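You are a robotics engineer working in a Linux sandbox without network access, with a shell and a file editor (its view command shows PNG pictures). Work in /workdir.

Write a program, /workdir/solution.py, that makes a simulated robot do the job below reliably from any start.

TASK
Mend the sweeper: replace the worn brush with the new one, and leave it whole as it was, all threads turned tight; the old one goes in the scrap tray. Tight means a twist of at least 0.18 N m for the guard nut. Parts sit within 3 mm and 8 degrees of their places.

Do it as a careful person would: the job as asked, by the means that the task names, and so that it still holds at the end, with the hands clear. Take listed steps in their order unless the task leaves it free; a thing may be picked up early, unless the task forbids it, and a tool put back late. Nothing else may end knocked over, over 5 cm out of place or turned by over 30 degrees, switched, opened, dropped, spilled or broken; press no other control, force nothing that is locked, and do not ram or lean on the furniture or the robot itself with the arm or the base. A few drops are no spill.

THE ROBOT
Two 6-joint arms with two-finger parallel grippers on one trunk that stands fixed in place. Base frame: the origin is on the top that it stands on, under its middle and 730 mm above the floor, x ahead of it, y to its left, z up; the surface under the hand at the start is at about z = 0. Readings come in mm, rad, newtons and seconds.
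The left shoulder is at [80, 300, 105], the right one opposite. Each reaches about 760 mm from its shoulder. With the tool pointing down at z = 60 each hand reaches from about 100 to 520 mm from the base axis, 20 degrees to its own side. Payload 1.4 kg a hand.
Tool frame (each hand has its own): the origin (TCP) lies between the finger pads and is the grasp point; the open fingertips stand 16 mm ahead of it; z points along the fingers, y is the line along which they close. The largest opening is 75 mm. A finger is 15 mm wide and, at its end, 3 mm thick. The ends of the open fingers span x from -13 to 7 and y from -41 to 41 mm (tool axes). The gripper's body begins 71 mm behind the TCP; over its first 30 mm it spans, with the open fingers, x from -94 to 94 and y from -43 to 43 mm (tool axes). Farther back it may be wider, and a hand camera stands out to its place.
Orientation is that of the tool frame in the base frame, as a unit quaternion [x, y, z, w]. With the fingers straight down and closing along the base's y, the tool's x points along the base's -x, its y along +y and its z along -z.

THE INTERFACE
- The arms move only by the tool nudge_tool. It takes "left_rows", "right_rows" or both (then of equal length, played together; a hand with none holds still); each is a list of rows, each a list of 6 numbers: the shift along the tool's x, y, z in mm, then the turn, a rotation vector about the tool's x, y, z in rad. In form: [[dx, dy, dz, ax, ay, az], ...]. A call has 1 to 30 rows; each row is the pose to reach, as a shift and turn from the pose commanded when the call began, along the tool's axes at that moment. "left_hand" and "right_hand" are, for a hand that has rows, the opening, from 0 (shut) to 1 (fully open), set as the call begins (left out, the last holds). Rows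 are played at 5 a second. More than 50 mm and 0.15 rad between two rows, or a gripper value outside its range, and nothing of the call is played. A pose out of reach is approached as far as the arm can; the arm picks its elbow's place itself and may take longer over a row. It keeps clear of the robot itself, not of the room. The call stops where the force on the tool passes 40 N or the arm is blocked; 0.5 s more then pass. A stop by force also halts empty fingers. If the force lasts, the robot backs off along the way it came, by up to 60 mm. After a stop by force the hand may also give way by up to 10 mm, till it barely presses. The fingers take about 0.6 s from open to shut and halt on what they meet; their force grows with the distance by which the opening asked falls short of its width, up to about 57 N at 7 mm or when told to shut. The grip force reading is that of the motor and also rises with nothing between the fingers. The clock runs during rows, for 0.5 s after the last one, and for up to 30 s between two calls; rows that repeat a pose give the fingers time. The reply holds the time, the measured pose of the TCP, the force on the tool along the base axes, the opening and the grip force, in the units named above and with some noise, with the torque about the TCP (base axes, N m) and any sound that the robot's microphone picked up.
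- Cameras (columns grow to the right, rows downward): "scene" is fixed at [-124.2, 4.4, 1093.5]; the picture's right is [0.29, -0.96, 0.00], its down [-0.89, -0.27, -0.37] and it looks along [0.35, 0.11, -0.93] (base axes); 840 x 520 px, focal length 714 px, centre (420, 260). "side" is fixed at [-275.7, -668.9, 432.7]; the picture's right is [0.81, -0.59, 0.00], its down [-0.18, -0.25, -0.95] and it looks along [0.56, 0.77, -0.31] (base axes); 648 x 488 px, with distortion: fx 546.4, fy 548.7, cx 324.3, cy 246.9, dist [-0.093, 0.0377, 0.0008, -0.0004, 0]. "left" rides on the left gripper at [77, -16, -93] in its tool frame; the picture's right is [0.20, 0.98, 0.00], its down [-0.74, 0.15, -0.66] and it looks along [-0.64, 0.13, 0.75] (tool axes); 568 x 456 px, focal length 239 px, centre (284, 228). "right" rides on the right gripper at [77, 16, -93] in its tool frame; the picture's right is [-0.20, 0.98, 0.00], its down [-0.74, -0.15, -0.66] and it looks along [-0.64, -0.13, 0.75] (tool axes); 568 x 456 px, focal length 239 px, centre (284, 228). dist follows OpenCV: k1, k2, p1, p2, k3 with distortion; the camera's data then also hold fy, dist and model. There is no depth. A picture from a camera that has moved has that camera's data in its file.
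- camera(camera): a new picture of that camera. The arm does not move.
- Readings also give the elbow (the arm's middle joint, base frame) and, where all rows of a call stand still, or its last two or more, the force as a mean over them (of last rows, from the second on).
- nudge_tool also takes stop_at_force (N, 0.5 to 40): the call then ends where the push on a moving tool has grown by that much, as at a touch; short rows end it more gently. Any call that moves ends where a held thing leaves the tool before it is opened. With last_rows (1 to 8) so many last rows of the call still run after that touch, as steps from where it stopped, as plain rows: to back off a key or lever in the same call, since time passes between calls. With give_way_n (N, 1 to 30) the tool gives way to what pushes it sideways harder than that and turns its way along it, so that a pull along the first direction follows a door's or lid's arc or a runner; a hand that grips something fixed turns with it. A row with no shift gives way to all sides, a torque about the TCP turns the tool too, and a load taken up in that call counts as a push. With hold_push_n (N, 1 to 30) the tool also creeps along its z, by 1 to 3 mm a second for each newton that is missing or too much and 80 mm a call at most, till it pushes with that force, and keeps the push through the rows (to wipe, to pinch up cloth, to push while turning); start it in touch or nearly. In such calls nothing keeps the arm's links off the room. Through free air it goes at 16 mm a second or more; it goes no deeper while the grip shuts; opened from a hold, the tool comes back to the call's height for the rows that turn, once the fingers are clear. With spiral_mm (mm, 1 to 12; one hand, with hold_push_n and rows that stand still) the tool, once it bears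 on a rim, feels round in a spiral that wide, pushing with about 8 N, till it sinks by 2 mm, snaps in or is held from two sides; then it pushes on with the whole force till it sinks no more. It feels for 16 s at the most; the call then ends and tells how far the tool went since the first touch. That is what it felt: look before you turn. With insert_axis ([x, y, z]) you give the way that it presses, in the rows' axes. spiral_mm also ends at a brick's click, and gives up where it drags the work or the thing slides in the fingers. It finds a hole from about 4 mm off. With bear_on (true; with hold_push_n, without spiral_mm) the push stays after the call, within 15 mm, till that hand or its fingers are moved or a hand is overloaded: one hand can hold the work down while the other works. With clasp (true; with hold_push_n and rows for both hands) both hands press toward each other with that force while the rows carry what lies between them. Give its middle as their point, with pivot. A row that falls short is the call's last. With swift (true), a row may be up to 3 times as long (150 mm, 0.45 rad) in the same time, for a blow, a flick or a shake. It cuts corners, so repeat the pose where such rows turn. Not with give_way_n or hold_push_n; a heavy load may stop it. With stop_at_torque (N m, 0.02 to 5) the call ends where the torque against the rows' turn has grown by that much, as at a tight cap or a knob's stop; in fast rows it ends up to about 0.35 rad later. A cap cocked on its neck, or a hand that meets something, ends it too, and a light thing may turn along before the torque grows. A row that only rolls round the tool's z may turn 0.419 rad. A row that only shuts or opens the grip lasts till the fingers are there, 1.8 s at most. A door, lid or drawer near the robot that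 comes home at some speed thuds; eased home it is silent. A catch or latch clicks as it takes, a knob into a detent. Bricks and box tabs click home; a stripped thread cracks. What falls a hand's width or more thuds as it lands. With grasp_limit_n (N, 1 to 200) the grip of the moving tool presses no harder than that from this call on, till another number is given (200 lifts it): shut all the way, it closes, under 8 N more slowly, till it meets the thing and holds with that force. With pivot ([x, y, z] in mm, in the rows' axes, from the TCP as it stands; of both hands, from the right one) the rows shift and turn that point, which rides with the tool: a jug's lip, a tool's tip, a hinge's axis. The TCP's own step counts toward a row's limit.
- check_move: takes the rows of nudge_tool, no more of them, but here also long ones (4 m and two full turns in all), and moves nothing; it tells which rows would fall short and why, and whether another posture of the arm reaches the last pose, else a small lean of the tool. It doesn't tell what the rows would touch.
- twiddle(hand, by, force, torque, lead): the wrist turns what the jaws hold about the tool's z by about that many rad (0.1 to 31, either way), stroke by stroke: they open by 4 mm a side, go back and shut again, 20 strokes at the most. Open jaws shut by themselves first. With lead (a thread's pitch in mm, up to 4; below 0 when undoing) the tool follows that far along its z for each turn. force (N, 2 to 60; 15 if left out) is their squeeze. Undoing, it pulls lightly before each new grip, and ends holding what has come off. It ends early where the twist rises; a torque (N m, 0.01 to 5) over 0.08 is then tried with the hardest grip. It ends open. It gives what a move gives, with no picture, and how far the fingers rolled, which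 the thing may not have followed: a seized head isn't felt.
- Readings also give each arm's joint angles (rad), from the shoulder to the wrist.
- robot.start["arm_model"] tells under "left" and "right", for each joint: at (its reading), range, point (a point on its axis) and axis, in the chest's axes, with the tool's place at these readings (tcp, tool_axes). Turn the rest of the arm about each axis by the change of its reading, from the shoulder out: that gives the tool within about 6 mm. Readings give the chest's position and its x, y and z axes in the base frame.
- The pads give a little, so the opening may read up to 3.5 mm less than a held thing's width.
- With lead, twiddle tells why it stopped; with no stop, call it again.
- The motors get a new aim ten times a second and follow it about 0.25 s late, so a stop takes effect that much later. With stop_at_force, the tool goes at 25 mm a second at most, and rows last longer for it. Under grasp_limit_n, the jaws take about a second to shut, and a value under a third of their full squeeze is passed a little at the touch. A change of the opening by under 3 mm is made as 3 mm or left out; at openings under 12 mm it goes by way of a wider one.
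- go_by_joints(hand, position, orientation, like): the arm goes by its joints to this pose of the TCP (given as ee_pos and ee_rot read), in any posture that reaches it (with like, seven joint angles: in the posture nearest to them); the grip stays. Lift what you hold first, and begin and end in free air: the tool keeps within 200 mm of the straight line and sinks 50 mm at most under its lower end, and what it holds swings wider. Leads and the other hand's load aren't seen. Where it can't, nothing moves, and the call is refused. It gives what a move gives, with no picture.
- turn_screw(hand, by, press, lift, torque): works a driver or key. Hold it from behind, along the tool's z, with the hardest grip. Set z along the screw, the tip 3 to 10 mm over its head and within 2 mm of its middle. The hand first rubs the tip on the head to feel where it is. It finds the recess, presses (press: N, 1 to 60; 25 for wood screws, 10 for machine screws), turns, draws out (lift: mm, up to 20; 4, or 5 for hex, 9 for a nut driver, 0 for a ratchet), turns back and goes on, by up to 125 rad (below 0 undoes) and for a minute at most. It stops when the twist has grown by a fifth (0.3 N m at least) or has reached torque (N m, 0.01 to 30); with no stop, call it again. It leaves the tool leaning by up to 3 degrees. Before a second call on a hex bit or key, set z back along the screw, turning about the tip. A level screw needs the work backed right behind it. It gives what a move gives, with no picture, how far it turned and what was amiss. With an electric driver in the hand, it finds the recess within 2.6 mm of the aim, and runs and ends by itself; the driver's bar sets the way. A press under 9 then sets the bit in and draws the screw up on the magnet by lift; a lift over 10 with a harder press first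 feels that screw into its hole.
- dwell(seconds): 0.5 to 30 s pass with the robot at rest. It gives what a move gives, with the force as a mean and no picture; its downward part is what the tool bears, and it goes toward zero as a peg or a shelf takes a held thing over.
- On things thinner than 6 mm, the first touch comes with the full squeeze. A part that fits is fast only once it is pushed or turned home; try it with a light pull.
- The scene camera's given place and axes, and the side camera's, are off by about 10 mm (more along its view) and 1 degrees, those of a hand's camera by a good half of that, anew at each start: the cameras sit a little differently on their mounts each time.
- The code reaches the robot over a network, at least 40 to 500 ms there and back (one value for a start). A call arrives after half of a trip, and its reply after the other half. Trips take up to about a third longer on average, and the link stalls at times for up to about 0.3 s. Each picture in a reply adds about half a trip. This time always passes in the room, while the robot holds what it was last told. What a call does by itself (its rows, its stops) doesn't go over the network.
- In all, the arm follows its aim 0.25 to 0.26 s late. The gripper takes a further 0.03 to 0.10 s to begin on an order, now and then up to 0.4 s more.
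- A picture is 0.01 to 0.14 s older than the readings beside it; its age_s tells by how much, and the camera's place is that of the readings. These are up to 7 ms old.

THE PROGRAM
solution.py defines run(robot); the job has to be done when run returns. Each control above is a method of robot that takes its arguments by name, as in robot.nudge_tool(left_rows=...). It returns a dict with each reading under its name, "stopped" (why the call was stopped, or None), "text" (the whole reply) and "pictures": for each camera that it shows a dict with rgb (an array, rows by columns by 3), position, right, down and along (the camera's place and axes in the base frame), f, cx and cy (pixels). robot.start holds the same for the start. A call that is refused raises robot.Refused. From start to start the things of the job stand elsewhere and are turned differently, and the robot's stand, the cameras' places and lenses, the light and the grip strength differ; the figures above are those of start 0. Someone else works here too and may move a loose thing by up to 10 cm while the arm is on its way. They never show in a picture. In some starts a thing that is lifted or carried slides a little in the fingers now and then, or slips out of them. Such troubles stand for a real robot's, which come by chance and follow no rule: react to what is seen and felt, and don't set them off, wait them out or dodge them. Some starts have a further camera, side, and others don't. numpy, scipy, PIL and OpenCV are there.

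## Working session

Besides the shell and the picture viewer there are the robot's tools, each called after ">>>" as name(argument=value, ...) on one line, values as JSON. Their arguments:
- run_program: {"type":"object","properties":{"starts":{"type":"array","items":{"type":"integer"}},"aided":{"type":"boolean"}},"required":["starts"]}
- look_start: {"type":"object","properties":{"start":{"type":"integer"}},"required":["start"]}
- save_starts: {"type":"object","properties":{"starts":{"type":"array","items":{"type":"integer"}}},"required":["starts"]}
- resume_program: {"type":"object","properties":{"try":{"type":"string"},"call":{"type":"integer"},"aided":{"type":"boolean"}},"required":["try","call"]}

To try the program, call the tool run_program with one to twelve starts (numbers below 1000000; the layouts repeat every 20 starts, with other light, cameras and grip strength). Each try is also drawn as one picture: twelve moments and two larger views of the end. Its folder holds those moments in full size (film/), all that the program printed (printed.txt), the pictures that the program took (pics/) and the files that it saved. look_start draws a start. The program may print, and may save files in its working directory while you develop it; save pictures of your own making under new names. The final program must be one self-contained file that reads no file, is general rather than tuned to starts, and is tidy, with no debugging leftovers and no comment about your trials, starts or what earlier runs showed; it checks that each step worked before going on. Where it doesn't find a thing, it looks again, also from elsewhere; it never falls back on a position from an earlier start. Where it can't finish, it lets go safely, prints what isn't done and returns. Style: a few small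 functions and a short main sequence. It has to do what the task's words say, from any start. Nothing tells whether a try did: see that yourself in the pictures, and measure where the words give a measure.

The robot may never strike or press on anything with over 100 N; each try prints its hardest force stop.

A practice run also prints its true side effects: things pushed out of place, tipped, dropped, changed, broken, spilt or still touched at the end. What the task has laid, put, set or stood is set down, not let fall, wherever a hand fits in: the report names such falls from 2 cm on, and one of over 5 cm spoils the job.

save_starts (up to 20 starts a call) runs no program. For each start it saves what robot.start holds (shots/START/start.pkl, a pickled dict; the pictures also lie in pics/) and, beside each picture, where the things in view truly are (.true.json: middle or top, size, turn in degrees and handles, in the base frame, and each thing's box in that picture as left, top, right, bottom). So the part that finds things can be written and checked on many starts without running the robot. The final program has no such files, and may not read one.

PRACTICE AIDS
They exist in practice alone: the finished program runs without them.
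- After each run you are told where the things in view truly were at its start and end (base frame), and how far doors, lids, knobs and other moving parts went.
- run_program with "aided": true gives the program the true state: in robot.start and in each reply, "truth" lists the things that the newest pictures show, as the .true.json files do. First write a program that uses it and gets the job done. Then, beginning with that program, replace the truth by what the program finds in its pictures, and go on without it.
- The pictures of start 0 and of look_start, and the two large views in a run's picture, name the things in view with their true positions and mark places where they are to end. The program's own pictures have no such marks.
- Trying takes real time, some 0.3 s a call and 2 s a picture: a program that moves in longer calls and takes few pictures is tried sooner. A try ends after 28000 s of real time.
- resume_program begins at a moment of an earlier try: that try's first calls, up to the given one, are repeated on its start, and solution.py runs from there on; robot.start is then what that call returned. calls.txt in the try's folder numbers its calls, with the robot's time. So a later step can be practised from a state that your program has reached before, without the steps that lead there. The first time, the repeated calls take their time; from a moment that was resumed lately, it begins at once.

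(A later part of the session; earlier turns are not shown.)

```bash
cd /workdir; sed -n 915,1075p runs/022_start202/dbg.txt | cut -c1-220
```

```text
  [403] {'camera': 'left'}
look 100 l 204 0.91 surprise [ 0.6  0.2 -0.1] [0.1 0.1 0.1] at [-64.9   4.1  92.4]
held 219 0.94 [-0.   0.5 -2.4] [ 0.3  0.1 -0.2]
  [404] {'stop_at_force': 14, 'left_rows': '7x[-7.71, 1.01, -24.45, -0.0, -0.01, -0.0]'} t=876.7 p=[232.2, 35.1, 117.6] F=[-0.6, 1.1, -1.3] M=[0.02, -0.06, 0.0] w=56.8 g=59.2 left joints allow a turn about the tool's z o
  TRUE [('brush guard', [236.0, 40.0, 97.0], -90.0, 1)]
  [405] {'left_rows': '1x[-1.64, -0.15, -8.09, 0.01, 0.01, -0.0]'} t=877.8 p=[232.2, 36.5, 124.8] F=[-1.4, 0.9, -1.4] M=[0.0, -0.04, 0.01] w=56.8 g=59.8 left joints allow a turn about the tool's z of: [1.571, -2.618]
  TRUE [('brush guard', [235.0, 41.0, 104.0], -90.0, 1)]
  [406] {'left_rows': '4x[-2.55, 65.64, 3.0, -0.01, 0.0, -0.0]'} t=879.5 p=[295.2, 37.6, 127.7] F=[-1.2, 1.3, -1.3] M=[-0.02, -0.05, 0.05] w=56.8 g=59.8 left joints allow a turn about the tool's z of: [1.396, -2.793]
  TRUE [('brush guard', [297.0, 41.0, 108.0], -90.0, 0)]
  [407] {'camera': 'left'}
look 101 l 224 0.96 surprise [-0.5 -0.3  0.7] [-0.  0. -0.] at [ -2.7   6.3 122.8]
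  load guard 198 0.85 [-0.1 -0.  -0.2] | 200 [-0.1 -0.  -0.2] [ 0.1  0.  -0. ] at [ -3.1   1.  107.7] [0.  0.  0.3]
  [408] {'left_hand': 0.91, 'left_rows': '4x[-6.72, 7.53, 0.56, -0.01, -0.05, 0.02]'} t=881.6 p=[302.2, 32.2, 124.1] F=[1.1, -1.0, 0.1] M=[0.0, 0.04, 0.04] w=68.8 g=0.2 left joints allow a turn about the tool's z of: [1.
  TRUE [('brush guard', [294.0, 40.0, 92.0], -90.0, 34)]
  [409] {'left_hand': 0.66, 'left_rows': '3x[0.0, 0.0, 0.0, 0.0, -0.0, -0.0]'} t=883.2 p=[303.7, 30.5, 125.5] F=[-0.3, -0.8, 1.0] M=[-0.02, -0.01, -0.01] w=49.9 g=0.1 left joints allow a turn about the tool's z of: [1.39
TROUBLE 409 the guard slipped out (forced at [316.  32. 121.])
  [410] {'left_hand': 1.0, 'left_rows': '8x[53.75, -57.97, -70.69, -0.17, 0.07, -0.68]'} t=885.6 p=[242.7, 98.7, 175.4] F=[0.8, -1.3, 0.0] M=[0.01, 0.05, -0.02] w=74.8 g=0.1 left joints allow a turn about the tool's z of
  [411] {'camera': 'left'}
look 102 l 321 0.71 surprise [-1.9 -1.2  0.1] [-0.3 -0.1 -0.2] at [-56.5  68.5 171.3]
  refit guard True 216 0.8 [-13.8   6.6 -11.8] [  0.7 -28.5   0.9] at [-8.2 -0.2 93.5] [  0.5 -28.5   0.1]
  refit guard False 30 0.11 [6.2 0.2 0.5] [-0.5  1.9  1.6] at [  58.8 -173.5    5. ] [-1.   1.7 33.6]
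  refit guard True 222 0.81 [-8.1 -0.3 16.8] [  0.5 -28.5   0.1] at [-8.1 -0.3 93.3] [  0.5 -28.5   0.1]
  refit guard False 118 0.43 [27.4 21.4  7.5] [3.1 2.4 7.3] at [ 57.4 -48.9  84. ] [3.2 2.3 3.4]
  refit guard False 13 0.07 [ 4.5 -2.6 -0.5] [-0.   1.  -1.3] at [74.4 60.7 76. ] [-0.6  0.9 66.8]
  refit guard False 37 0.16 [ 5.2 -8.7 -7.2] [ 7.3 12.3  3.3] at [-33.2 100.7  69.3] [-1.4 15.3 75. ]
  locate guard [-8.1 -0.3 93.3] [  0.5 -28.5   0.1]
grip guard [(np.float64(0.69), 'l', '[ 0.   5.5 13.4] [119.3 119.3 -15.7]')]
  [412] {'left_hand': 1.0, 'left_rows': '7x[-67.86, -12.91, 33.45, -0.28, -0.2, 0.75]'} t=890.5 p=[283.3, 38.4, 166.1] F=[0.1, -0.4, 0.7] M=[-0.01, 0.03, 0.01] w=74.8 g=0.0 left joints allow a turn about the tool's z of:
  [413] {'camera': 'left'}
look 103 l 218 0.93 surprise [ 2.1  2.3 -1.3] [0.3 0.2 0.3] at [-14.5   6.1 159.6]
  refit guard True 172 0.79 [ 0.3  0.4 -1.4] [-0.1 -0.   0.2] at [-7.1  0.1 92.2] [  0.4 -28.5   0.3]
  locate guard [-7.1  0.1 92.2] [  0.4 -28.5   0.3]
  [414] {'left_hand': 1.0, 'left_rows': '2x[4.65, -12.95, 19.42, -0.0, -0.01, -0.0]'} t=892.2 p=[282.1, 36.2, 141.0] F=[0.2, -1.0, 0.4] M=[-0.01, 0.01, 0.0] w=74.8 g=0.1 left joints allow a turn about the tool's z of: [1
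  [415] {'left_rows': '2x[3.22, -5.71, 9.5, -0.0, -0.0, -0.0]'} t=893.4 p=[281.8, 36.1, 130.7] F=[-0.2, -0.4, 0.5] M=[0.0, 0.01, 0.03] w=74.8 g=0.0 left joints allow a turn about the tool's z of: [1.396, -2.793]
  [416] {'left_rows': '11x[0.0, 0.0, 0.0, -0.0, -0.0, -0.0]'} t=896.4 p=[280.1, 36.5, 126.5] F=[-0.1, -0.4, -1.1] M=[0.02, -0.02, 0.0] w=74.8 g=0.1 left joints allow a turn about the tool's z of: [1.571, -2.793]
  settle [ 2.  -1.1 -0.2] [ 0.1 -0.4  0.2] [0. 0. 0.] [0. 0. 0.]
  [417] {'camera': 'left'}
look 104 l 192 0.93 surprise [ 0.4 -0.4 -0. ] [ 0.1 -0.  -0.1] at [-15.5   6.6 118.7]
  refit guard True 210 0.81 [ 0.3  0.1 -0.9] [-0.6 -4.1 -0.2] at [-6.4  0.2 91.5] [ -0.1 -32.7   0. ]
  locate guard [-6.4  0.2 91.5] [ -0.1 -32.7   0. ]
  [418] {'left_rows': '11x[0.48, -0.23, 0.89, -0.07, -0.01, 0.02]'} t=900.4 p=[281.7, 35.7, 126.2] F=[-0.4, -0.4, 0.7] M=[-0.02, -0.04, 0.02] w=74.8 g=0.0 left joints allow a turn about the tool's z of: [1.396, -2.793]
  [419] {'left_rows': '15x[4.09, -8.08, 11.34, 0.0, -0.0, -0.0]'} t=904.2 p=[282.5, 33.9, 116.4] F=[-0.6, 0.2, 1.7] M=[0.04, 0.07, 0.01] w=74.8 g=0.1 left joints allow a turn about the tool's z of: [1.396, -2.793]
TROUBLE 419 the guard wasn't free for the fingers
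  [420] {'left_rows': '2x[-8.21, 12.87, -15.43, -0.01, -0.02, -0.01]'} t=905.4 p=[282.8, 34.4, 128.5] F=[0.2, 0.2, -1.1] M=[-0.02, -0.02, 0.01] w=74.8 g=0.1 left joints allow a turn about the tool's z of: [1.396, -2.793]
  [421] {'left_hand': 1.0, 'left_rows': '7x[53.29, -10.63, -84.25, 0.34, 0.26, -0.75]'} t=907.6 p=[230.2, 108.0, 173.3] F=[-0.2, -0.5, -0.2] M=[0.02, 0.02, -0.03] w=74.8 g=0.0 left joints allow a turn about the tool's z 
  [422] {'camera': 'left'}
look 105 l 308 0.69 surprise [-2.2 -0.8  1.2] [-0.1 -0.5 -0.2] at [-69.   78.2 168.4]
  refit guard True 232 0.84 [-0.1 -0.5  0.3] [ 0.2  0.  -0.1] at [-6.7 -0.3 91.7] [  0.1 -32.7   0. ]
  refit guard False 37 0.12 [21.   3.7  0.7] [-3.9  1.2  4.2] at [  64.  -152.1    5.2] [-4.1  0.5 24.3]
  refit guard True 219 0.8 [-5.3 -1.5 12.9] [ -1.2 -29.1  -0.5] at [-5.3 -1.5 89.4] [ -1.2 -29.1  -0.5]
  refit guard False 127 0.46 [23.  11.2 16.1] [  5.4 -15.4   8. ] at [ 56.9 -50.8  92.6] [  4.8 -15.6   4.1]
  refit guard False 57 0.28 [11.9 -4.   1.6] [ 0.8  6.6 13.2] at [78.1 71.7 78.1] [-3.5  6.4 85.2]
  locate guard [-6.7 -0.3 91.7] [  0.1 -32.7   0. ]
grip guard [(np.float64(0.23), 'l', '[ -0.  -74.5  13.4] [119.3 119.3 -15.7]')]
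  [423] {'left_hand': 1.0, 'left_rows': '9x[-135.62, -66.0, 58.09, -0.33, -0.24, 0.75]'} t=912.4 p=[281.6, -41.2, 159.3] F=[0.0, 0.5, -0.1] M=[0.03, 0.03, 0.01] w=74.8 g=0.2 left joints allow a turn about the tool's z of
  [424] {'camera': 'left'}
look 106 l 97 0.9 surprise [ 1.7  0.5 -3.3] [0.2 0.3 0.3] at [-14.  -71.9 154.1]
  refit guard True 133 0.99 [ 0.1 -0.1 -0.2] [-0.  -0.   0.1] at [-6.5 -0.4 91.6] [  0.1 -32.7   0.1]
  locate guard [-6.5 -0.4 91.6] [  0.1 -32.7   0.1]
  [425] {'left_hand': 1.0, 'left_rows': '1x[4.89, -12.08, 14.7, -0.0, -0.01, 0.0]'} t=913.9 p=[282.3, -43.8, 144.5] F=[0.1, -0.9, 1.5] M=[-0.01, 0.03, 0.04] w=74.8 g=0.1 left joints allow a turn about the tool's z of: [1
  [426] {'left_rows': '2x[3.64, -7.06, 9.93, 0.0, -0.0, -0.0]'} t=915.1 p=[282.2, -44.3, 133.4] F=[-0.9, 0.4, 0.5] M=[-0.04, -0.01, 0.02] w=74.8 g=0.0 left joints allow a turn about the tool's z of: [1.571, -2.618]
  [427] {'left_rows': '11x[0.04, -0.07, 0.1, -0.0, -0.0, -0.0]'} t=918.1 p=[281.1, -43.4, 125.6] F=[-0.4, 0.7, -0.6] M=[0.0, 0.0, 0.0] w=74.8 g=0.1 left joints allow a turn about the tool's z of: [1.571, -2.618]
  settle [ 0.3 -1.9  0. ] [ 0.1 -0.2 -0.1] [ 1.2 -0.6 -0.1] [ 0.1 -0.2  0.1]
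  [428] {'camera': 'left'}
look 107 l 70 0.84 surprise [-0.2 -0.7 -0.5] [-0.   0.1 -0.2] at [-12.7 -73.6 117.2]
  refit guard True 123 0.85 [0.3 0.6 0.1] [ 0.  -0.   0.1] at [-6.3  0.2 91.8] [  0.  -32.7   0.2]
  locate guard [-6.3  0.2 91.8] [  0.  -32.7   0.2]
  [429] {'left_rows': '11x[-0.28, -0.03, -0.35, 0.0, -0.0, -0.0]'} t=921.6 p=[280.7, -44.8, 127.0] F=[-0.1, 0.6, -0.4] M=[-0.01, 0.04, 0.01] w=74.8 g=0.1 left joints allow a turn about the tool's z of: [1.571, -2.618]
  [430] {'left_rows': '15x[4.16, -8.05, 11.33, 0.0, -0.0, -0.0]'} t=925.4 p=[280.8, -46.3, 116.9] F=[0.5, 1.2, 1.1] M=[0.03, -0.03, -0.03] w=74.8 g=0.0 left joints allow a turn about the tool's z of: [1.571, -2.618]
TROUBLE 430 the guard wasn't free for the fingers
  [431] {'left_rows': '2x[-8.09, 11.76, -15.71, -0.01, -0.01, -0.0]'} t=926.8 p=[282.7, -45.4, 130.2] F=[-0.8, -1.1, -0.5] M=[0.0, 0.0, 0.03] w=74.8 g=0.0 left joints allow a turn about the tool's z of: [1.571, -2.618]
  [432] {'left_hand': 1.0, 'left_rows': '9x[130.26, -0.47, -106.41, 0.34, 0.26, -0.75]'} t=929.5 p=[234.6, 105.5, 176.2] F=[-0.1, -0.7, -0.5] M=[0.01, -0.02, 0.02] w=74.8 g=0.1 left joints allow a turn about the tool's z
  [433] {'camera': 'left'}
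look 108 l 315 0.69 surprise [-1.2 -0.6  1.5] [-0.  -0.2 -0.2] at [-65.3  75.3 170.5]
  refit guard True 230 0.85 [-0.5 -0.6  0.3] [ 0.2 -0.  -0. ] at [-6.9 -0.4 91.8] [  0.2 -32.7   0.2]
  refit guard False 28 0.09 [18.4 -2.   3.9] [-2.5  0.4  0.2] at [  63.3 -163.8    8.4] [-2.6 -0.1 24.3]
  refit guard True 220 0.81 [-7.7 -0.3 16.3] [  0.5 -30.2   0.2] at [-7.7 -0.3 92.8] [  0.5 -30.2   0.2]
  refit guard False 120 0.43 [26.1 23.   9.6] [3.9 3.  8.6] at [ 56.1 -47.2  86.1] [4.  2.9 4.7]
  refit guard False 14 0.07 [ 5.5  2.  -4.6] [-2.2  0.4 -1.6] at [70.6 63.3 71.9] [-2.1 -0.9 66.5]
  refit guard False 30 0.13 [ 5.3 -6.5 -8.8] [ 4.1 12.6  1.7] at [-35.3 101.5  67.7] [-4.4 13.5 73.4]
  locate guard [-6.9 -0.4 91.8] [  0.2 -32.7   0.2]
grip guard [(np.float64(0.23), 'l', '[ 0.  85.5 13.4] [119.3 119.3 -15.7]')]
  [434] {'left_hand': 1.0, 'left_rows': '8x[-22.63, 44.79, 22.83, -0.35, -0.23, 0.75]'} t=934.3 p=[283.9, 118.0, 161.7] F=[0.7, -0.5, 1.3] M=[-0.02, 0.0, 0.0] w=74.8 g=0.2 left joints allow a turn about the tool's z of: 
  [435] {'camera': 'left'}
look 109 l 239 0.89 surprise [ 1.4  1.3 -0.6] [-0.1  0.2  0.1] at [-14.3  84.7 154.2]
  refit guard True 251 0.95 [-0.1  0.1 -0.4] [-0.2 -0.  -0.1] at [-6.7 -0.3 91.4] [  0.1 -32.7  -0. ]
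  locate guard [-6.7 -0.3 91.4] [  0.1 -32.7  -0. ]
  [436] {'left_hand': 1.0, 'left_rows': '2x[5.4, -13.4, 17.62, 0.0, -0.0, 0.01]'} t=936.0 p=[283.3, 117.0, 140.6] F=[0.5, -0.1, 0.8] M=[0.04, 0.01, -0.02] w=74.8 g=0.0 left joints allow a turn about the tool's z of: [1.3
  [437] {'left_rows': '2x[3.5, -7.12, 9.86, 0.0, -0.0, -0.0]'} t=937.3 p=[283.4, 116.9, 128.8] F=[0.1, -0.7, -0.1] M=[0.04, 0.02, -0.01] w=74.8 g=0.0 left joints allow a turn about the tool's z of: [1.396, -2.967]
  [438] {'left_rows': '11x[0.01, -0.02, 0.03, -0.0, -0.0, 0.0]'} t=940.3 p=[284.1, 116.3, 126.4] F=[-0.2, -0.6, 0.7] M=[0.0, 0.0, 0.03] w=74.8 g=0.1 left joints allow a turn about the tool's z of: [1.396, -2.967]
  settle [-0.4 -0.2 -1. ] [ 0.2 -0.3  0. ] [ 0.7 -1.4 -0. ] [ 0.1 -0.2 -0. ]
  [439] {'camera': 'left'}
look 110 l 169 0.87 surprise [-0.2 -0.7  0.3] [-0.1 -0.  -0.5] at [-12.9  84.  118.3]
  refit guard True 261 0.88 [ 0.1 -0.   0. ] [-0. -0.  0.] at [-6.7 -0.3 91.5] [  0.1 -32.7  -0. ]
  locate guard [-6.7 -0.3 91.5] [  0.1 -32.7  -0. ]
  [440] {'left_rows': '11x[1.62, -0.42, 0.2, -0.0, 0.0, -0.0]'} t=943.8 p=[282.4, 118.2, 125.7] F=[0.5, 0.4, 0.9] M=[0.01, 0.0, 0.0] w=74.8 g=0.0 left joints allow a turn about the tool's z of: [1.396, -2.967]
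  [441] {'left_rows': '15x[4.0, -8.16, 11.3, 0.0, -0.0, -0.0]'} t=947.6 p=[283.7, 115.8, 115.8] F=[-0.9, 0.5, 3.5] M=[0.0, 0.12, 0.0] w=74.8 g=0.1 left joints allow a turn about the tool's z of: [1.396, -2.967]
TROUBLE 441 the guard wasn't free for the fingers
  [442] {'left_rows': '2x[-8.34, 12.18, -16.28, -0.01, -0.01, 0.0]'} t=948.8 p=[283.4, 116.9, 128.2] F=[0.6, -0.2, -1.1] M=[-0.02, -0.01, 0.01] w=74.8 g=0.2 left joints allow a turn about the tool's z of: [1.396, -2.967]
  [443] {'left_hand': 1.0, 'left_rows': '8x[-23.52, -19.25, -60.25, 0.35, 0.25, -0.76]'} t=951.4 p=[231.5, 109.9, 175.0] F=[-1.4, -0.2, 0.6] M=[0.0, -0.03, -0.01] w=74.8 g=0.1 left joints allow a turn about the tool's z 
  [444] {'camera': 'left'}
look 111 l 307 0.69 surprise [-0.4 -0.8  0.4] [ 0.1 -0.2  0.2] at [-69.1  79.6 170.7]
  refit guard True 225 0.83 [ 0.  -0.2  0.4] [0.2 0.  0.1] at [-6.9 -0.5 91.8] [  0.2 -32.7   0.1]
  refit guard False 38 0.13 [19.5  1.   0.6] [-2.4  1.1  3.9] at [  65.1 -153.8    5.1] [-2.6  0.7 24. ]
  refit guard True 214 0.79 [-5.5 -1.6 12.9] [ -1.4 -29.1  -0.5] at [-5.5 -1.6 89.4] [ -1.4 -29.1  -0.5]
  refit guard False 120 0.43 [25.3 23.8 10.5] [3.8 3.2 8.5] at [ 55.4 -46.4  87. ] [3.9 3.  4.6]
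  refit guard False 56 0.27 [11.4 -4.   2. ] [ 0.4  7.4 12.7] at [77.9 71.2 78.5] [-4.4  6.8 84.7]
  locate guard [-6.9 -0.5 91.8] [  0.2 -32.7   0.1]
grip guard [(np.float64(0.06), 'l', '[ 0.   5.5 13.4] [119.3 119.3 -15.7]')]
  [445] {'left_hand': 1.0, 'left_rows': '7x[-78.8, -11.67, 38.77, -0.34, -0.24, 0.76]'} t=956.2 p=[282.7, 38.8, 163.9] F=[0.2, -0.2, 0.3] M=[0.02, 0.04, 0.01] w=74.8 g=0.1 left joints allow a turn about the tool's z of: 
  [446] {'camera': 'left'}
look 112 l 206 0.92 surprise [ 0.8  1.7 -1.3] [0.  0.2 0. ] at [-13.7   6.7 157.3]
  refit guard True 204 1.0 [ 0.2  0.7 -0.2] [-0.1 -0.   0. ] at [-6.7  0.2 91.7] [  0.1 -32.7   0.1]
  locate guard [-6.7  0.2 91.7] [  0.1 -32.7   0.1]
  [447] {'left_hand': 1.0, 'left_rows': '2x[5.25, -12.66, 16.85, -0.0, -0.0, 0.0]'} t=957.9 p=[282.7, 37.1, 142.8] F=[-0.3, 0.0, 0.2] M=[0.01, 0.03, 0.01] w=74.8 g=0.1 left joints allow a turn about the tool's z of: [1.3
  [448] {'left_rows': '2x[3.53, -7.0, 9.76, -0.0, -0.0, -0.0]'} t=959.1 p=[283.1, 36.2, 130.7] F=[0.3, 0.0, 1.2] M=[0.02, 0.02, -0.03] w=74.8 g=0.1 left joints allow a turn about the tool's z of: [1.396, -2.793]
  [449] {'left_rows': '11x[0.17, -0.34, 0.48, 0.0, 0.0, 0.0]'} t=962.1 p=[280.9, 36.7, 126.0] F=[-0.2, 0.4, -0.1] M=[-0.03, 0.02, -0.01] w=74.8 g=0.2 left joints allow a turn about the tool's z of: [1.396, -2.793]
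  settle [ 0.7 -1.1 -1.3] [ 0.2 -0.1 -0.1] [ 0.  -0.7 -0.6] [ 0.2 -0.3  0. ]
  [450] {'camera': 'left'}
look 113 l 178 0.92 surprise [ 0.2 -0.  -0.5] [-0.1  0.2 -0.1] at [-14.5   6.  118.2]
  refit guard True 202 0.78 [ 0.   0.1 -0.2] [-0.1  0.  -0.1] at [-6.5  0.3 91.6] [  0.  -32.7  -0. ]
  locate guard [-6.5  0.3 91.6] [  0.  -32.7  -0. ]
  [451] {'left_rows': '11x[0.01, 0.27, 0.22, -0.0, -0.0, 0.0]'} t=965.6 p=[281.2, 36.3, 126.4] F=[-0.6, -0.2, 0.1] M=[0.02, 0.0, 0.01] w=74.8 g=0.1 left joints allow a turn about the tool's z of: [1.396, -2.793]
  [452] {'left_rows': '15x[4.08, -8.13, 11.31, -0.0, -0.0, -0.0]'} t=969.5 p=[282.7, 33.3, 116.3] F=[0.0, -0.4, 2.9] M=[0.04, 0.06, -0.03] w=74.8 g=0.0 left joints allow a turn about the tool's z of: [1.396, -2.793]
  [453] {'left_hand': 0.66, 'left_rows': '4x[-0.0, -0.0, 0.0, 0.0, -0.0, -0.0]'} t=971.7 p=[280.4, 33.9, 114.0] F=[0.4, 0.5, 0.5] M=[-0.02, 0.02, 0.0] w=49.7 g=0.0 left joints allow a turn about the tool's z of: [1.396, 
  TRUE [('brush guard', [302.0, 40.0, 77.0], -90.0, 0)]
pick guard 49.7 0.0 [-3.2  0.5 -2.1] [ 0.3 -0.9 -0.2]
TROUBLE 453 the guard wasn't between the fingers
  [454] {'left_rows': '2x[-8.81, 11.31, -17.29, 0.01, -0.01, -0.0]'} t=972.9 p=[279.8, 34.8, 128.3] F=[0.0, 0.2, 0.3] M=[-0.04, -0.01, 0.04] w=49.7 g=0.0 left joints allow a turn about the tool's z of: [1.396, -2.793]
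  [455] {'left_hand': 1.0, 'left_rows': '7x[54.07, -9.66, -82.04, 0.33, 0.26, -0.75]'} t=975.2 p=[230.9, 108.7, 173.1] F=[-0.2, -0.3, 0.1] M=[0.01, -0.03, 0.0] w=74.8 g=0.1 left joints allow a turn about the tool's z of:
  [456] {'camera': 'left'}
look 114 l 347 0.77 surprise [-1.8 -0.7  2. ] [ 0.1 -0.4 -0.1] at [-69.4  78.8 168.1]
  refit guard True 283 1.0 [ -1.6  -1.1 -18.6] [-0.5 31.6 -0.3] at [ 2.2 -0.9 75. ] [-0.4 -1.  -0.4]
  refit guard True 279 0.98 [ 1.  -0.3 -0.1] [-0.  -0.  -0.1] at [ 1.  -0.3 76.4] [-0.  -0.  -0.1]
  refit guard True 279 0.98 [ 1.  -0.3 -0.1] [-0.  -0.  -0.2] at [ 1.  -0.3 76.4] [-0.  -0.  -0.1]
  refit guard False 98 0.51 [ 4.5  4.3 -5.5] [-0.5 -4.1 -0.6] at [   5.1 -107.9   71. ] [-0.5 -4.1 -0.5]
  locate guard [ 2.2 -0.9 75. ] [-0.4 -1.  -0.4]
grip guard [(np.float64(1.03), 'l', '[ 0.   5.5 13.4] [119.3 119.3 -15.7]')]
  [457] {'left_hand': 1.0, 'left_rows': '8x[-86.39, 3.27, 62.22, 0.16, -0.01, 0.66]'} t=979.3 p=[300.7, 40.0, 141.4] F=[-1.4, 0.1, -1.2] M=[0.01, 0.0, 0.03] w=74.8 g=0.0 left joints allow a turn about the tool's z of: [1
  [458] {'camera': 'left'}
look 115 l 383 0.71 surprise [ 2.1  0.4 -1.9] [0.4 0.4 0. ] at [  0.1   7.7 139.4]
  refit guard True 219 0.86 [-0.6  1.3  0.3] [-0.   0.   0.3] at [ 1.6  0.5 76.8] [-0.   0.  -0.2]
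  locate guard [ 1.6  0.5 76.8] [-0.   0.  -0.2]
  [459] {'left_hand': 1.0, 'left_rows': '1x[2.77, -2.59, 5.87, 0.01, 0.0, -0.01]'} t=981.2 p=[300.7, 37.8, 139.9] F=[0.0, 0.0, 1.0] M=[0.0, 0.02, 0.0] w=74.8 g=0.0 left joints allow a turn about the tool's z of: [1.396, 
  [460] {'left_rows': '4x[7.1, -1.0, 24.27, -0.0, 0.0, 0.0]'} t=982.9 p=[301.8, 36.5, 115.3] F=[0.1, 0.2, 0.8] M=[0.02, -0.03, -0.02] w=74.8 g=0.1 left joints allow a turn about the tool's z of: [1.396, -2.793]
  [461] {'left_rows': '11x[0.28, -0.04, 0.98, 0.0, 0.0, 0.0]'} t=985.9 p=[300.0, 38.6, 108.4] F=[-0.3, -0.2, -0.1] M=[0.02, -0.04, -0.01] w=74.8 g=0.0 left joints allow a turn about the tool's z of: [1.396, -2.793]
  settle [ 0.6 -1.6 -0.9] [-0.  -0.4 -0. ] [ 0.4 -1.  -1. ] [ 0.2 -0.2 -0.1]
  [462] {'camera': 'left'}
look 116 l 429 0.88 surprise [ 0.3  0.4 -0.5] [0.1 0.  0. ] at [  1.5   6.6 104.7]
  refit guard True 240 0.92 [-0.  -0.1  0. ] [-0.1  0.   0. ] at [ 1.5  0.4 76.5] [-0.1  0.  -0.2]
  locate guard [ 1.5  0.4 76.5] [-0.1  0.  -0.2]
  [463] {'left_rows': '11x[-0.87, -0.39, -0.08, -0.0, -0.01, 0.0]'} t=989.4 p=[300.7, 36.7, 107.9] F=[-0.2, 0.3, 0.3] M=[-0.01, 0.0, 0.02] w=74.8 g=0.2 left joints allow a turn about the tool's z of: [1.396, -2.793]
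  [464] {'left_rows': '15x[4.12, -0.59, 13.88, 0.0, -0.0, -0.0]'} t=993.2 p=[298.9, 36.6, 94.1] F=[-0.5, -0.2, -0.3] M=[0.0, -0.02, 0.02] w=74.8 g=0.1 left joints allow a turn about the tool's z of: [1.396, -2.793]
  [465] {'left_hand': 0.66, 'left_rows': '4x[0.0, 0.0, 0.0, 0.0, 0.0, 0.0]'} t=995.1 p=[298.7, 36.6, 94.1] F=[-0.6, 0.9, 0.1] M=[0.0, 0.01, -0.01] w=57.0 g=59.7 left joints allow a turn about the tool's z of: [1.396, -2.
pick guard 57.0 59.7 [-0.8 -0.9  0.4] [-0.   0.   0.2]
  [466] {'camera': 'left'}
look 117 l 346 0.82 surprise [ 0.8  0.8 -0. ] [-0.  -0.1  0.2] at [ 0.6  5.  89.7]
held 212 0.91 [-0.1  0.2  0.2] [ 0.   0.2 -0. ]
  [467] {'stop_at_force': 14, 'left_rows': '6x[-7.48, -0.09, -22.08, -0.0, -0.0, 0.0]'} t=997.6 p=[298.7, 37.4, 114.7] F=[-0.1, 0.6, -2.5] M=[-0.03, -0.04, 0.01] w=57.0 g=59.6 left joints allow a turn about the tool's z 
  TRUE [('brush guard', [301.0, 41.0, 97.0], -90.0, 1)]
  [468] {'left_rows': '1x[-1.38, 0.34, -7.79, 0.0, 0.0, -0.0]'} t=998.6 p=[298.5, 37.3, 121.3] F=[-0.6, 1.0, -1.6] M=[-0.03, -0.02, -0.06] w=57.0 g=59.3 left joints allow a turn about the tool's z of: [1.396, -2.793]
```

```bash
cd /workdir; cat src/30_shapes.py src/50_bench.py
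```

```text
# ---------------------------------------------------------------- shapes
# The sweeper's frame lies on the table under its middle, y along the brush and the label at -x.
# A part has its frame in its centre, with y along its length.

DECK, DECK_RADIUS, STUD, CASTER = 72.0, 162.0, 97.0, (128, 0, 72)
FIXTURES = [(CASTER, (14, 14, 20))] + [
    ((x, s * y, DECK), half) for s in (1, -1) for x, y, half in ((-32, 142, (30, 11, 25)), (0, STUD, (3, 3, 18)))]
FINGER = np.array([[-53.2, 2.3, -36.9], [-7.95, -0.45, 13.3], [3.55, 0.35, 16.0], [4.6, 2.65, 15.5],
                   [4.75, 7.5, -11.9], [4.65, 24.8, -52.9]])
FINGER_ROOT = np.array([[5, 30, -62], [5, 32, -80], [-60, 32, -80], [-60, 0, -80], [5, 0, -80]])
DECK_MARKS = np.vstack(
    [loop(corners(-100, 0, DECK, 25.2, 45.3), GREY), loop(corners(76.1, 0, DECK, 28.4, 55.6), GREY, -1, 5)]
    + [loop(corners(131.1, s * 42, DECK, 9.6, 9.5), WARM) for s in (1, -1)]
    + [loop(corners(x, s * y, DECK, 4, 8), GREY, -1) for x, y in ((76.2, 128.2), (122.2, 85.1)) for s in (1, -1)]
    + [ring([-100.2, s * 110.3, DECK + 1], 3.9, GREY, 1, 8) for s in (1, -1)])
LABEL = grid(20, 40, 5) + [-100, 0, DECK]
WELL = loop(corners(0, 0, DECK, 29.7, 71.2), GREY, -1)
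DECK_RIM = ring([0, 0, DECK - 0.3], DECK_RADIUS + 0.1, GREY, -1, 160)


def deck(eye):
    far_side = ((eye[:2] - DECK_RIM[:, :2]) * DECK_RIM[:, :2]).sum(1) < -10 * DECK_RADIUS
    return np.vstack([DECK_MARKS, DECK_RIM[far_side]])


def slab(eye, half, channel):
    top = corners(0, 0, half[2], *half[:2])
    sides = [(a, b, 2 * half[2] * Z * ((eye - a) @ np.cross(b - a, Z) > 0)) for a, b in zip(top, np.roll(top, -1, 0))]
    return np.vstack([stroke(a - drop, b - drop, channel) for a, b, drop in sides])


def guard_outline(eye):
    return np.vstack([slab(eye, (29, 110, 4.5), WARM), loop(corners(0, 0, 4.5, 17.8, 71.2), WARM, -1)])


def tray_outline(eye):
    return slab(eye, (55, 115, 15), RED)


def nut_outline(eye):
    return np.vstack([cylinder(eye, 12.6, -5.6, 5.7, GREY, -1, lid=True), ring(6 * Z, 3, GREY, -1, 16)])


def brush_outline(channel, sign=1):
    def outline(eye):
        lying = pose(turn=-np.pi / 2 * X)
        eye = place(inv(lying), eye)
        rows, end, toward = [cylinder(eye, 16, -69, 69, channel, sign)], np.sign(eye[2]), unit(eye[:2])
        if abs(eye[2]) > 76:
            rim = ring(68.3 * end * Z, 14.9, channel, sign * end, 48)
            pin = ring(68.3 * end * Z, 4.8, channel, -sign * end, 20)
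            behind = rim[:, :2] @ toward
            rows += [rim[(behind < 0) & (behind > -13.5)], pin[pin[:, :2] @ toward > 0]]
        return moved(lying, np.vstack(rows))
    return outline


def finger_points(points, width, side):
    return (points + [0, width / 2, 0]) * [1, side, 1]


def fingers(width):
    rows = []
    for side in (-1, 1):
        p = finger_points(FINGER, width, side)
        rows += [stroke(a, b, GREY, side, gap=2.0, trim=1.0) for a, b in zip(p, p[1:])]
    return np.vstack(rows)


def box(half):
    return np.vstack([corners(0, 0, z, *half[:2]) for z in (-half[2], half[2])])


def hand_hulls(width):
    hulls = [box((42, 70, 15)) + [-18, 0, -86]]
    for side in (-1, 1):
        p = finger_points(np.vstack([FINGER, FINGER_ROOT]), width, side)
        hulls += [p[:5], p[[0, 1, *range(4, len(p))]]]
    return hulls


# ---------------------------------------------------------------- the things, and where they are

SLIDES = [(y, tilt) for y in (-12, -6, 0, 6, 12) for tilt in (-0.12, 0, 0.12)]
FLIP, UPRIGHT = pose(turn=np.pi * Z), np.cos(np.radians(8))


def orange(r, g, b):
    return (r > 1.4 * g) & (g > 1.35 * b)


def red(r, g, b):
    return (r > 1.6 * g) & (g < 1.35 * b)


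def green(r, g, b):
    return (g > 1.2 * r) & (g > 1.12 * b)


def brown(r, g, b):
    return (r > 1.1 * b) & (r < 1.4 * g) & (r > g) & (g > 0.17) & (g < 0.65)


def black(r, g, b):
    return 150 * g < 0.8 * cv2.medianBlur(np.uint8(np.minimum(150 * g, 255)), 41)


class Part:
    """A thing to be handled.  `home` is its place in the sweeper's frame and `berth` where it waits there;
    `turns` leave it looking the same, and `tilts` are ways in which it may lie askew.  It is gripped at one of
    `alongs` from its middle, with the fingertips at the height `tip`; the fingers then read `width`, and they
    come and go at `opening`.  `decoys` are places where it was sought in vain, `snags` where the fingers caught."""

    home, berth, turns, tilts, alongs = None, None, [pose()], [], [0]

    def __init__(self, name):
        self.name, self.pose, self.origin, self.sure = name, None, None, False
        self.fast, self.leans, self.decoys, self.snags = False, False, [], []
        self.is_round, self.rolls = self.half[0] == self.half[1], self.half[0] == self.half[2]

    def lost(self, why):
        self.sure = False
        return Trouble(f"the {self.name} {why}")

    def askew(self):
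        return self.is_round and self.pose[2, 2] < UPRIGHT

    def hull(self):
        return place(self.pose, box(self.half))

    def ways(self, T):
        """The poses that the hand can take for T."""
        return [T @ turn for turn in self.turns]

    def grip(self, lean, along=0.0):
        """The hand in the part's frame."""
        T = hand_pose((0, 0, 0), np.pi / 2, lean)
        lowest = place(T, FINGER[1:3] * [1, 0, 1])[:, 2].min()
        return pose(np.array([0, along, self.tip]) - [*place(T, [-3, 0, 10])[:2], lowest]) @ T


class Tray(Part):
    half, tint, outline = (55, 115, 15), staticmethod(red), staticmethod(tray_outline)


class Guard(Part):
    half, tint, outline = (29, 110, 4.5), staticmethod(orange), staticmethod(guard_outline)
    home, berth, tilts, alongs = (0, 0, DECK + 4.5), (-66, 0, DECK + 4.5), [0.3 * Y, -0.3 * Y], [0, 80, -80]
    tip, width, opening = -3, 56.5, 75


class Nut(Part):
    """`height` is how far up its stud it has been turned."""

    half, tint, outline = (13, 13, 6), staticmethod(black), staticmethod(nut_outline)
    tilts = [0.5 * pose(turn=angle * Z)[:3, 0] for angle in np.radians(np.arange(0, 360, 60))]
    tip, width, opening = -3.5, 24.4, 44

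    def __init__(self, arm):
        super().__init__(f"{arm.name} nut")
        self.home, self.berth = (0, arm.side * STUD, DECK + 15), (-127, arm.side * 60, DECK + 6)
        self.height, self.fast = 0.0, True

    def ways(self, T):
        """Level, and with the fingers across its lean if it has one."""
        if T[2, 2] > UPRIGHT:
            yaws = yaw_of(T) + np.radians(np.arange(0, 360, 15))
        else:
            yaws = np.arctan2(T[0, 2], -T[1, 2]) + np.radians([0, 15, -15, 180, 195, 165])
        return [pose(T[:3, 3], yaw * Z) for yaw in yaws]


class Brush(Part):
    half, home, tilts, alongs = (17, 70, 17), (0, 0, DECK - 5.3), [0.25 * X, -0.25 * X], [0, -20, -30, 50, -50]
    tip, width, opening = -6, 32.2, 44

    def __init__(self, name, tint, channel, flips):
        super().__init__(name)
        self.tint, self.outline = tint, brush_outline(channel)
        self.turns = [flip @ pose(turn=roll * Y) for flip in flips for roll in np.radians([0, 8, -8, 16, -16, 26, -26])]


class Bench:
    """The arms and the things.  All poses are in a frame that stays with the sweeper if that slides."""

    def __init__(self, robot):
        self.robot = robot
        self.arms = self.left, self.right = Arm(robot, "left"), Arm(robot, "right")
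        self.guard, self.tray, self.nuts = Guard("guard"), Tray("scrap tray"), {arm: Nut(arm) for arm in self.arms}
        self.worn = Brush("worn brush", brown, ANY, [pose(), FLIP])
        self.new = Brush("new brush", green, GREEN, [pose()])
        self.parts = [self.guard, *self.nuts.values(), self.worn, self.new]
        self.sweeper, self.sure, self.busy = None, False, self.left

    def on_sweeper(self, point):
        return self.sweeper @ pose(point)

    def over_deck(self, T):
        return apart(T, self.sweeper) < DECK_RADIUS

    def holder(self, part):
        return next((arm for arm in self.arms if arm.load is part), None)

    def closed(self):
        guard = self.guard
        return guard.pose is None or guard.sure and not self.holder(guard) and apart(guard.pose, self.sweeper) < 4

    def outline(self, eye):
        if not self.closed():
            return np.vstack([deck(eye), WELL])
        T = pose(self.guard.home) if self.guard.pose is None else inv(self.sweeper) @ self.guard.pose
        return np.vstack([deck(eye), moved(T, guard_outline(place(inv(T), eye)))])

    def spot_sweeper(self, view):
        """Searches a picture for the sweeper, and tells whether it is there; what lies on it goes along."""
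        guesses = [] if self.sweeper is None else [self.sweeper]
        if self.closed():
            guards = spot(view, orange, self.guard.half, np.array([360, 0, DECK + 9]), 300)
            guesses += [above(guess, -DECK - 9) for guess in guards]
        fits = [search(view, self.outline, guess, [40, 40, 15, 0.05, 0.05, 0.1], 80 if guess is self.sweeper else 24)
                for guess in guesses]
        fit = max(fits, key=lambda f: f.count, default=None)
        dbg('spot_sweeper', fit and (fit.count, round(fit.share, 2), pv(fit.pose)))  #D
        if not fit or fit.share < 0.45 or fit.count < 100:
            return False
        new = pose(place(fit.pose, DECK * Z) * [1, 1, 0], yaw_of(fit.pose) * Z)
        for part in self.parts:
            if part.pose is not None and self.over_deck(part.pose):
                part.pose = new @ inv(self.sweeper) @ part.pose
        self.sweeper = new
        return True

    def look(self, arm):
        """A picture from the hand, which also tells where the hand truly is and how its load sits."""
        view = arm.situate(View(arm.shot()))
        if arm.load:
            arm.load.pose = view.tool @ arm.held
        in_the_way = [part for part in self.parts if part.sure and not (part is self.guard and self.closed())]
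        view.hidden |= view.cover([part.hull() for part in in_the_way])
        fit = Fit(view, self.outline, self.sweeper, [6, 6, 6, 0.03, 0.03, 0.03], (9, 6, 4, 2.5, 2))
        must_show = len(fit.outline) > 100 and self.over_deck(view.tool)
        if must_show and fit.share < 0.75:
            wider = search(view, self.outline, self.sweeper, [15, 15, 15, 0.08, 0.08, 0.08])
            fit = max(fit, wider, key=lambda f: f.count)
        _m = self.sweeper @ inv(fit.pose) @ view.tool; _p = view.tool  #D
        keep(view, arm.name, S=self.sweeper, parts={p.name: p.pose for p in self.parts + [self.tray]}, held=arm.held if arm.load else None, load=arm.load and arm.load.name, closed=self.closed(), width=arm.width)  #D
        dbg('look', len(_LOG) - 1, arm.name[0], fit.count, round(fit.share, 2), 'surprise', (_m[:3, 3] - _p[:3, 3]).round(1), np.degrees(turn_of(_m @ inv(_p))).round(1), 'at', place(inv(self.sweeper), view.tool[:3, 3]).round(1))  #D
        if fit.count > 70 and fit.share > 0.55:
            arm.learn(fit)
            colours, seen = view.sample(place(fit.pose, LABEL))
            if self.closed() and seen.mean() > 0.7:
                arm.white = np.median(colours[seen] / colours[seen][:, 1:2], 0)
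        elif must_show:
            self.sure = False
            raise Trouble("the sweeper wasn't where it had been")
        arm.situate(view)
        _LOG[-1].update(eye=view.eye.copy(), tool=view.tool, hidden=np.packbits(view.hidden))  #D
        if arm.load:
            self.check_load(arm, view)
        return view

    def check_load(self, arm, view):
        """Notes where the load now sits, if it has slid in the fingers."""
        part, guess = arm.load, view.tool @ arm.held
        still = Fit(view, part.outline, guess, [0.3, 0.3, 0.2, 0.004, 1e-4, 0.004], (3, 2))
        slides = SLIDES if still.share < 0.65 and not part.is_round else []
        fits = [Fit(view, part.outline, T, [1, 5, 3, 0.06, 1e-4, 0.02], (10, 7, 5, 3, 2))
                for T in [guess] + [guess @ pose(y * Y, tilt * X) for y, tilt in slides]]
        slid = max(fits, key=lambda f: f.count)
        dbg('  load', part.name, still.count, round(still.share, 2), (still.x * still.slack)[:3].round(1), '|', slid.count, pv(inv(guess) @ slid.pose), 'at', pv(inv(self.sweeper) @ upright(guess)))  #D
        if slid.share > 0.55 and slid.count > (1.25 if part.is_round else 1.08) * still.count:
            arm.held = inv(view.tool) @ slid.pose
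            dbg('  SLID')  #D
        part.pose = view.tool @ arm.held
        view.hidden |= view.cover([part.hull()])

    def at_rest(self, part, T):
        """The pose made level and set on what bears the part, if it is nearly so."""
        if part is self.tray:
            return above(upright(T), part.half[2] - T[2, 3])
        levels = np.array([part.home[2], DECK + part.half[2], DECK + 9 + part.half[2]]) - T[2, 3]
        if self.over_deck(T) and abs(T[2, int(part.rolls):2]).max() < 0.07 and abs(levels).min() < 3:
            return above(upright(T), min(levels, key=abs))
        return T

    def refit(self, view, part, guess):
        """The best fit of the part near a guess; on the deck it is first tried at the guess's height and tilt."""
        guess, spin = self.at_rest(part, guess), 1e-4 if part.is_round else 0.08
        firm, loose = [8, 8, 0.5, 0.003, 1e-4, spin], [8, 8, 6, 0.08, 1e-4 if part.rolls else 0.08, spin]
        if part is self.tray:
            loose = [8, 8, 1.5, 0.01, 0.01, spin]
        fit = Fit(view, part.outline, guess, firm if self.over_deck(guess) else loose, (9, 6, 4, 2.5, 2))
        for tilt in [0 * X, *part.tilts]:
            if fit.share < (0.85 if part.is_round else 0.72) and (fit.share > 0.35 or not tilt.any()):
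                other = search(view, part.outline, upright(guess) @ pose(turn=tilt), loose, 24)
                fit = other if other.score > 1.1 * fit.score else fit
        dbg('  refit', part.name, self.convinces(fit, part), fit.count, round(fit.share, 2), pv(inv(guess) @ fit.pose), 'at', pv(inv(self.sweeper) @ fit.pose))  #D
        return fit

    def convinces(self, fit, part):
        """Whether a fit is good enough; it has to be better where the part was sought in vain before."""
        share = fit.share - 0.1 * sum(apart(fit.pose, decoy) < 25 for decoy in part.decoys)
        if part.is_round:
            look_alikes = [nut.pose for nut in self.nuts.values() if nut is not part] + [self.on_sweeper(CASTER)]
            sight, *others = [T[:3, 3] - fit.view.eye[:3, 3] for T in (fit.pose, *look_alikes)]
            close = self.over_deck(fit.pose) and fit.pose[2, 3] > DECK - 2 and norm(sight) < 300
            needed = 0.6 if close else 0.78 if fit.pose[2, 2] > np.cos(0.3) else 1
            return share > needed and fit.count > 25 and norm(np.cross(others, unit(sight)), axis=1).min() > 17
        tinted, seen = fit.view.tinted(part.tint, place(fit.pose, grid(6, 60, 6)))
        return fit.count > 40 and (share > 0.45 and tinted.sum() > 0.3 * seen.sum() if part.rolls else share > 0.6)

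    def locate(self, view, part):
        """Updates the part's pose from a picture; tells whether it was found."""
        fits = [] if part.pose is None else [self.refit(view, part, part.pose)]
        if not (part.sure and fits[0].share > 0.6 and self.convinces(fits[0], part)):
            guesses = spot(view, part.tint, part.half, view.tool[:3, 3] * [1, 1, 0] + part.half[2] * Z, 270)
            guesses = [guess for guess in guesses if not self.over_deck(guess)]
            if part.home:
                on_deck = self.sweeper[:3, 3] + (DECK + part.half[2]) * Z
                guesses += [self.on_sweeper(part.home)] + spot(view, part.tint, part.half, on_deck, DECK_RADIUS)
            fits += [self.refit(view, part, guess) for guess in guesses]
        fits = [fit for fit in fits if self.convinces(fit, part)]
        part.sure = bool(fits)
        if fits:
            part.pose = max(fits, key=lambda f: f.score).pose
        dbg('  locate', part.name, part.sure and pv(inv(self.sweeper) @ part.pose))  #D
        return part.sure
```

```bash
cd /workdir; ls runs/021_start202 runs/021_start202/film; ls runs/021_start202/pics | wc -l; ls runs/021_start202/pics | tail -8; cat runs/021_start202/printed.txt | tail -30; wc -l runs/021_start202/calls.txt; tail -32 runs/021_start202/calls.txt | cut -c1-200
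```

```text
runs/021_start202:
calls.txt
film
film.png
pics
printed.txt
solution.py

runs/021_start202/film:
00_0s.png
01_21s.png
02_51s.png
03_86s.png
04_118s.png
05_155s.png
06_195s.png
07_250s.png
08_319s.png
09_418s.png
10_517s.png
11_628s.png
118
289_right.json
289_right.png
294_right.json
294_right.png
297_right.json
297_right.png
301_right.json
301_right.png
Trouble: the guard slipped out
Trouble: the guard wasn't free for the fingers
Trouble: the guard wasn't free for the fingers
Trouble: the guard wasn't free for the fingers
Trouble: the guard wasn't free for the fingers
Trouble: the guard wasn't free for the fingers
Trouble: the guard wasn't free for the fingers
Trouble: the guard wasn't free for the fingers
Trouble: the guard wasn't free for the fingers
Trouble: the guard wasn't free for the fingers
Trouble: the guard wasn't free for the fingers
Trouble: the guard wasn't free for the fingers
Not done: take off the guard; put the worn brush in the scrap tray; put in the new brush; put the guard back; screw the right nut tight; screw the left nut tight
261 runs/021_start202/calls.txt
230 565.6 s nudge_tool
231 566.0 s camera
232 567.4 s nudge_tool
233 568.5 s nudge_tool
234 571.6 s nudge_tool
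235 571.9 s camera
236 575.0 s nudge_tool
237 578.8 s nudge_tool
238 580.0 s nudge_tool
239 582.4 s nudge_tool
240 582.8 s camera
241 586.6 s nudge_tool
242 586.9 s camera
243 588.3 s nudge_tool
244 589.5 s nudge_tool
245 592.5 s nudge_tool
246 592.8 s camera
247 596.0 s nudge_tool
248 599.8 s nudge_tool
249 601.1 s nudge_tool
250 603.6 s nudge_tool
251 603.9 s camera
252 608.0 s nudge_tool
253 608.3 s camera
254 609.7 s nudge_tool
255 610.9 s nudge_tool
256 613.9 s nudge_tool
257 614.1 s camera
258 617.3 s nudge_tool
259 621.1 s nudge_tool
260 622.3 s nudge_tool
261 627.6 s nudge_tool
```

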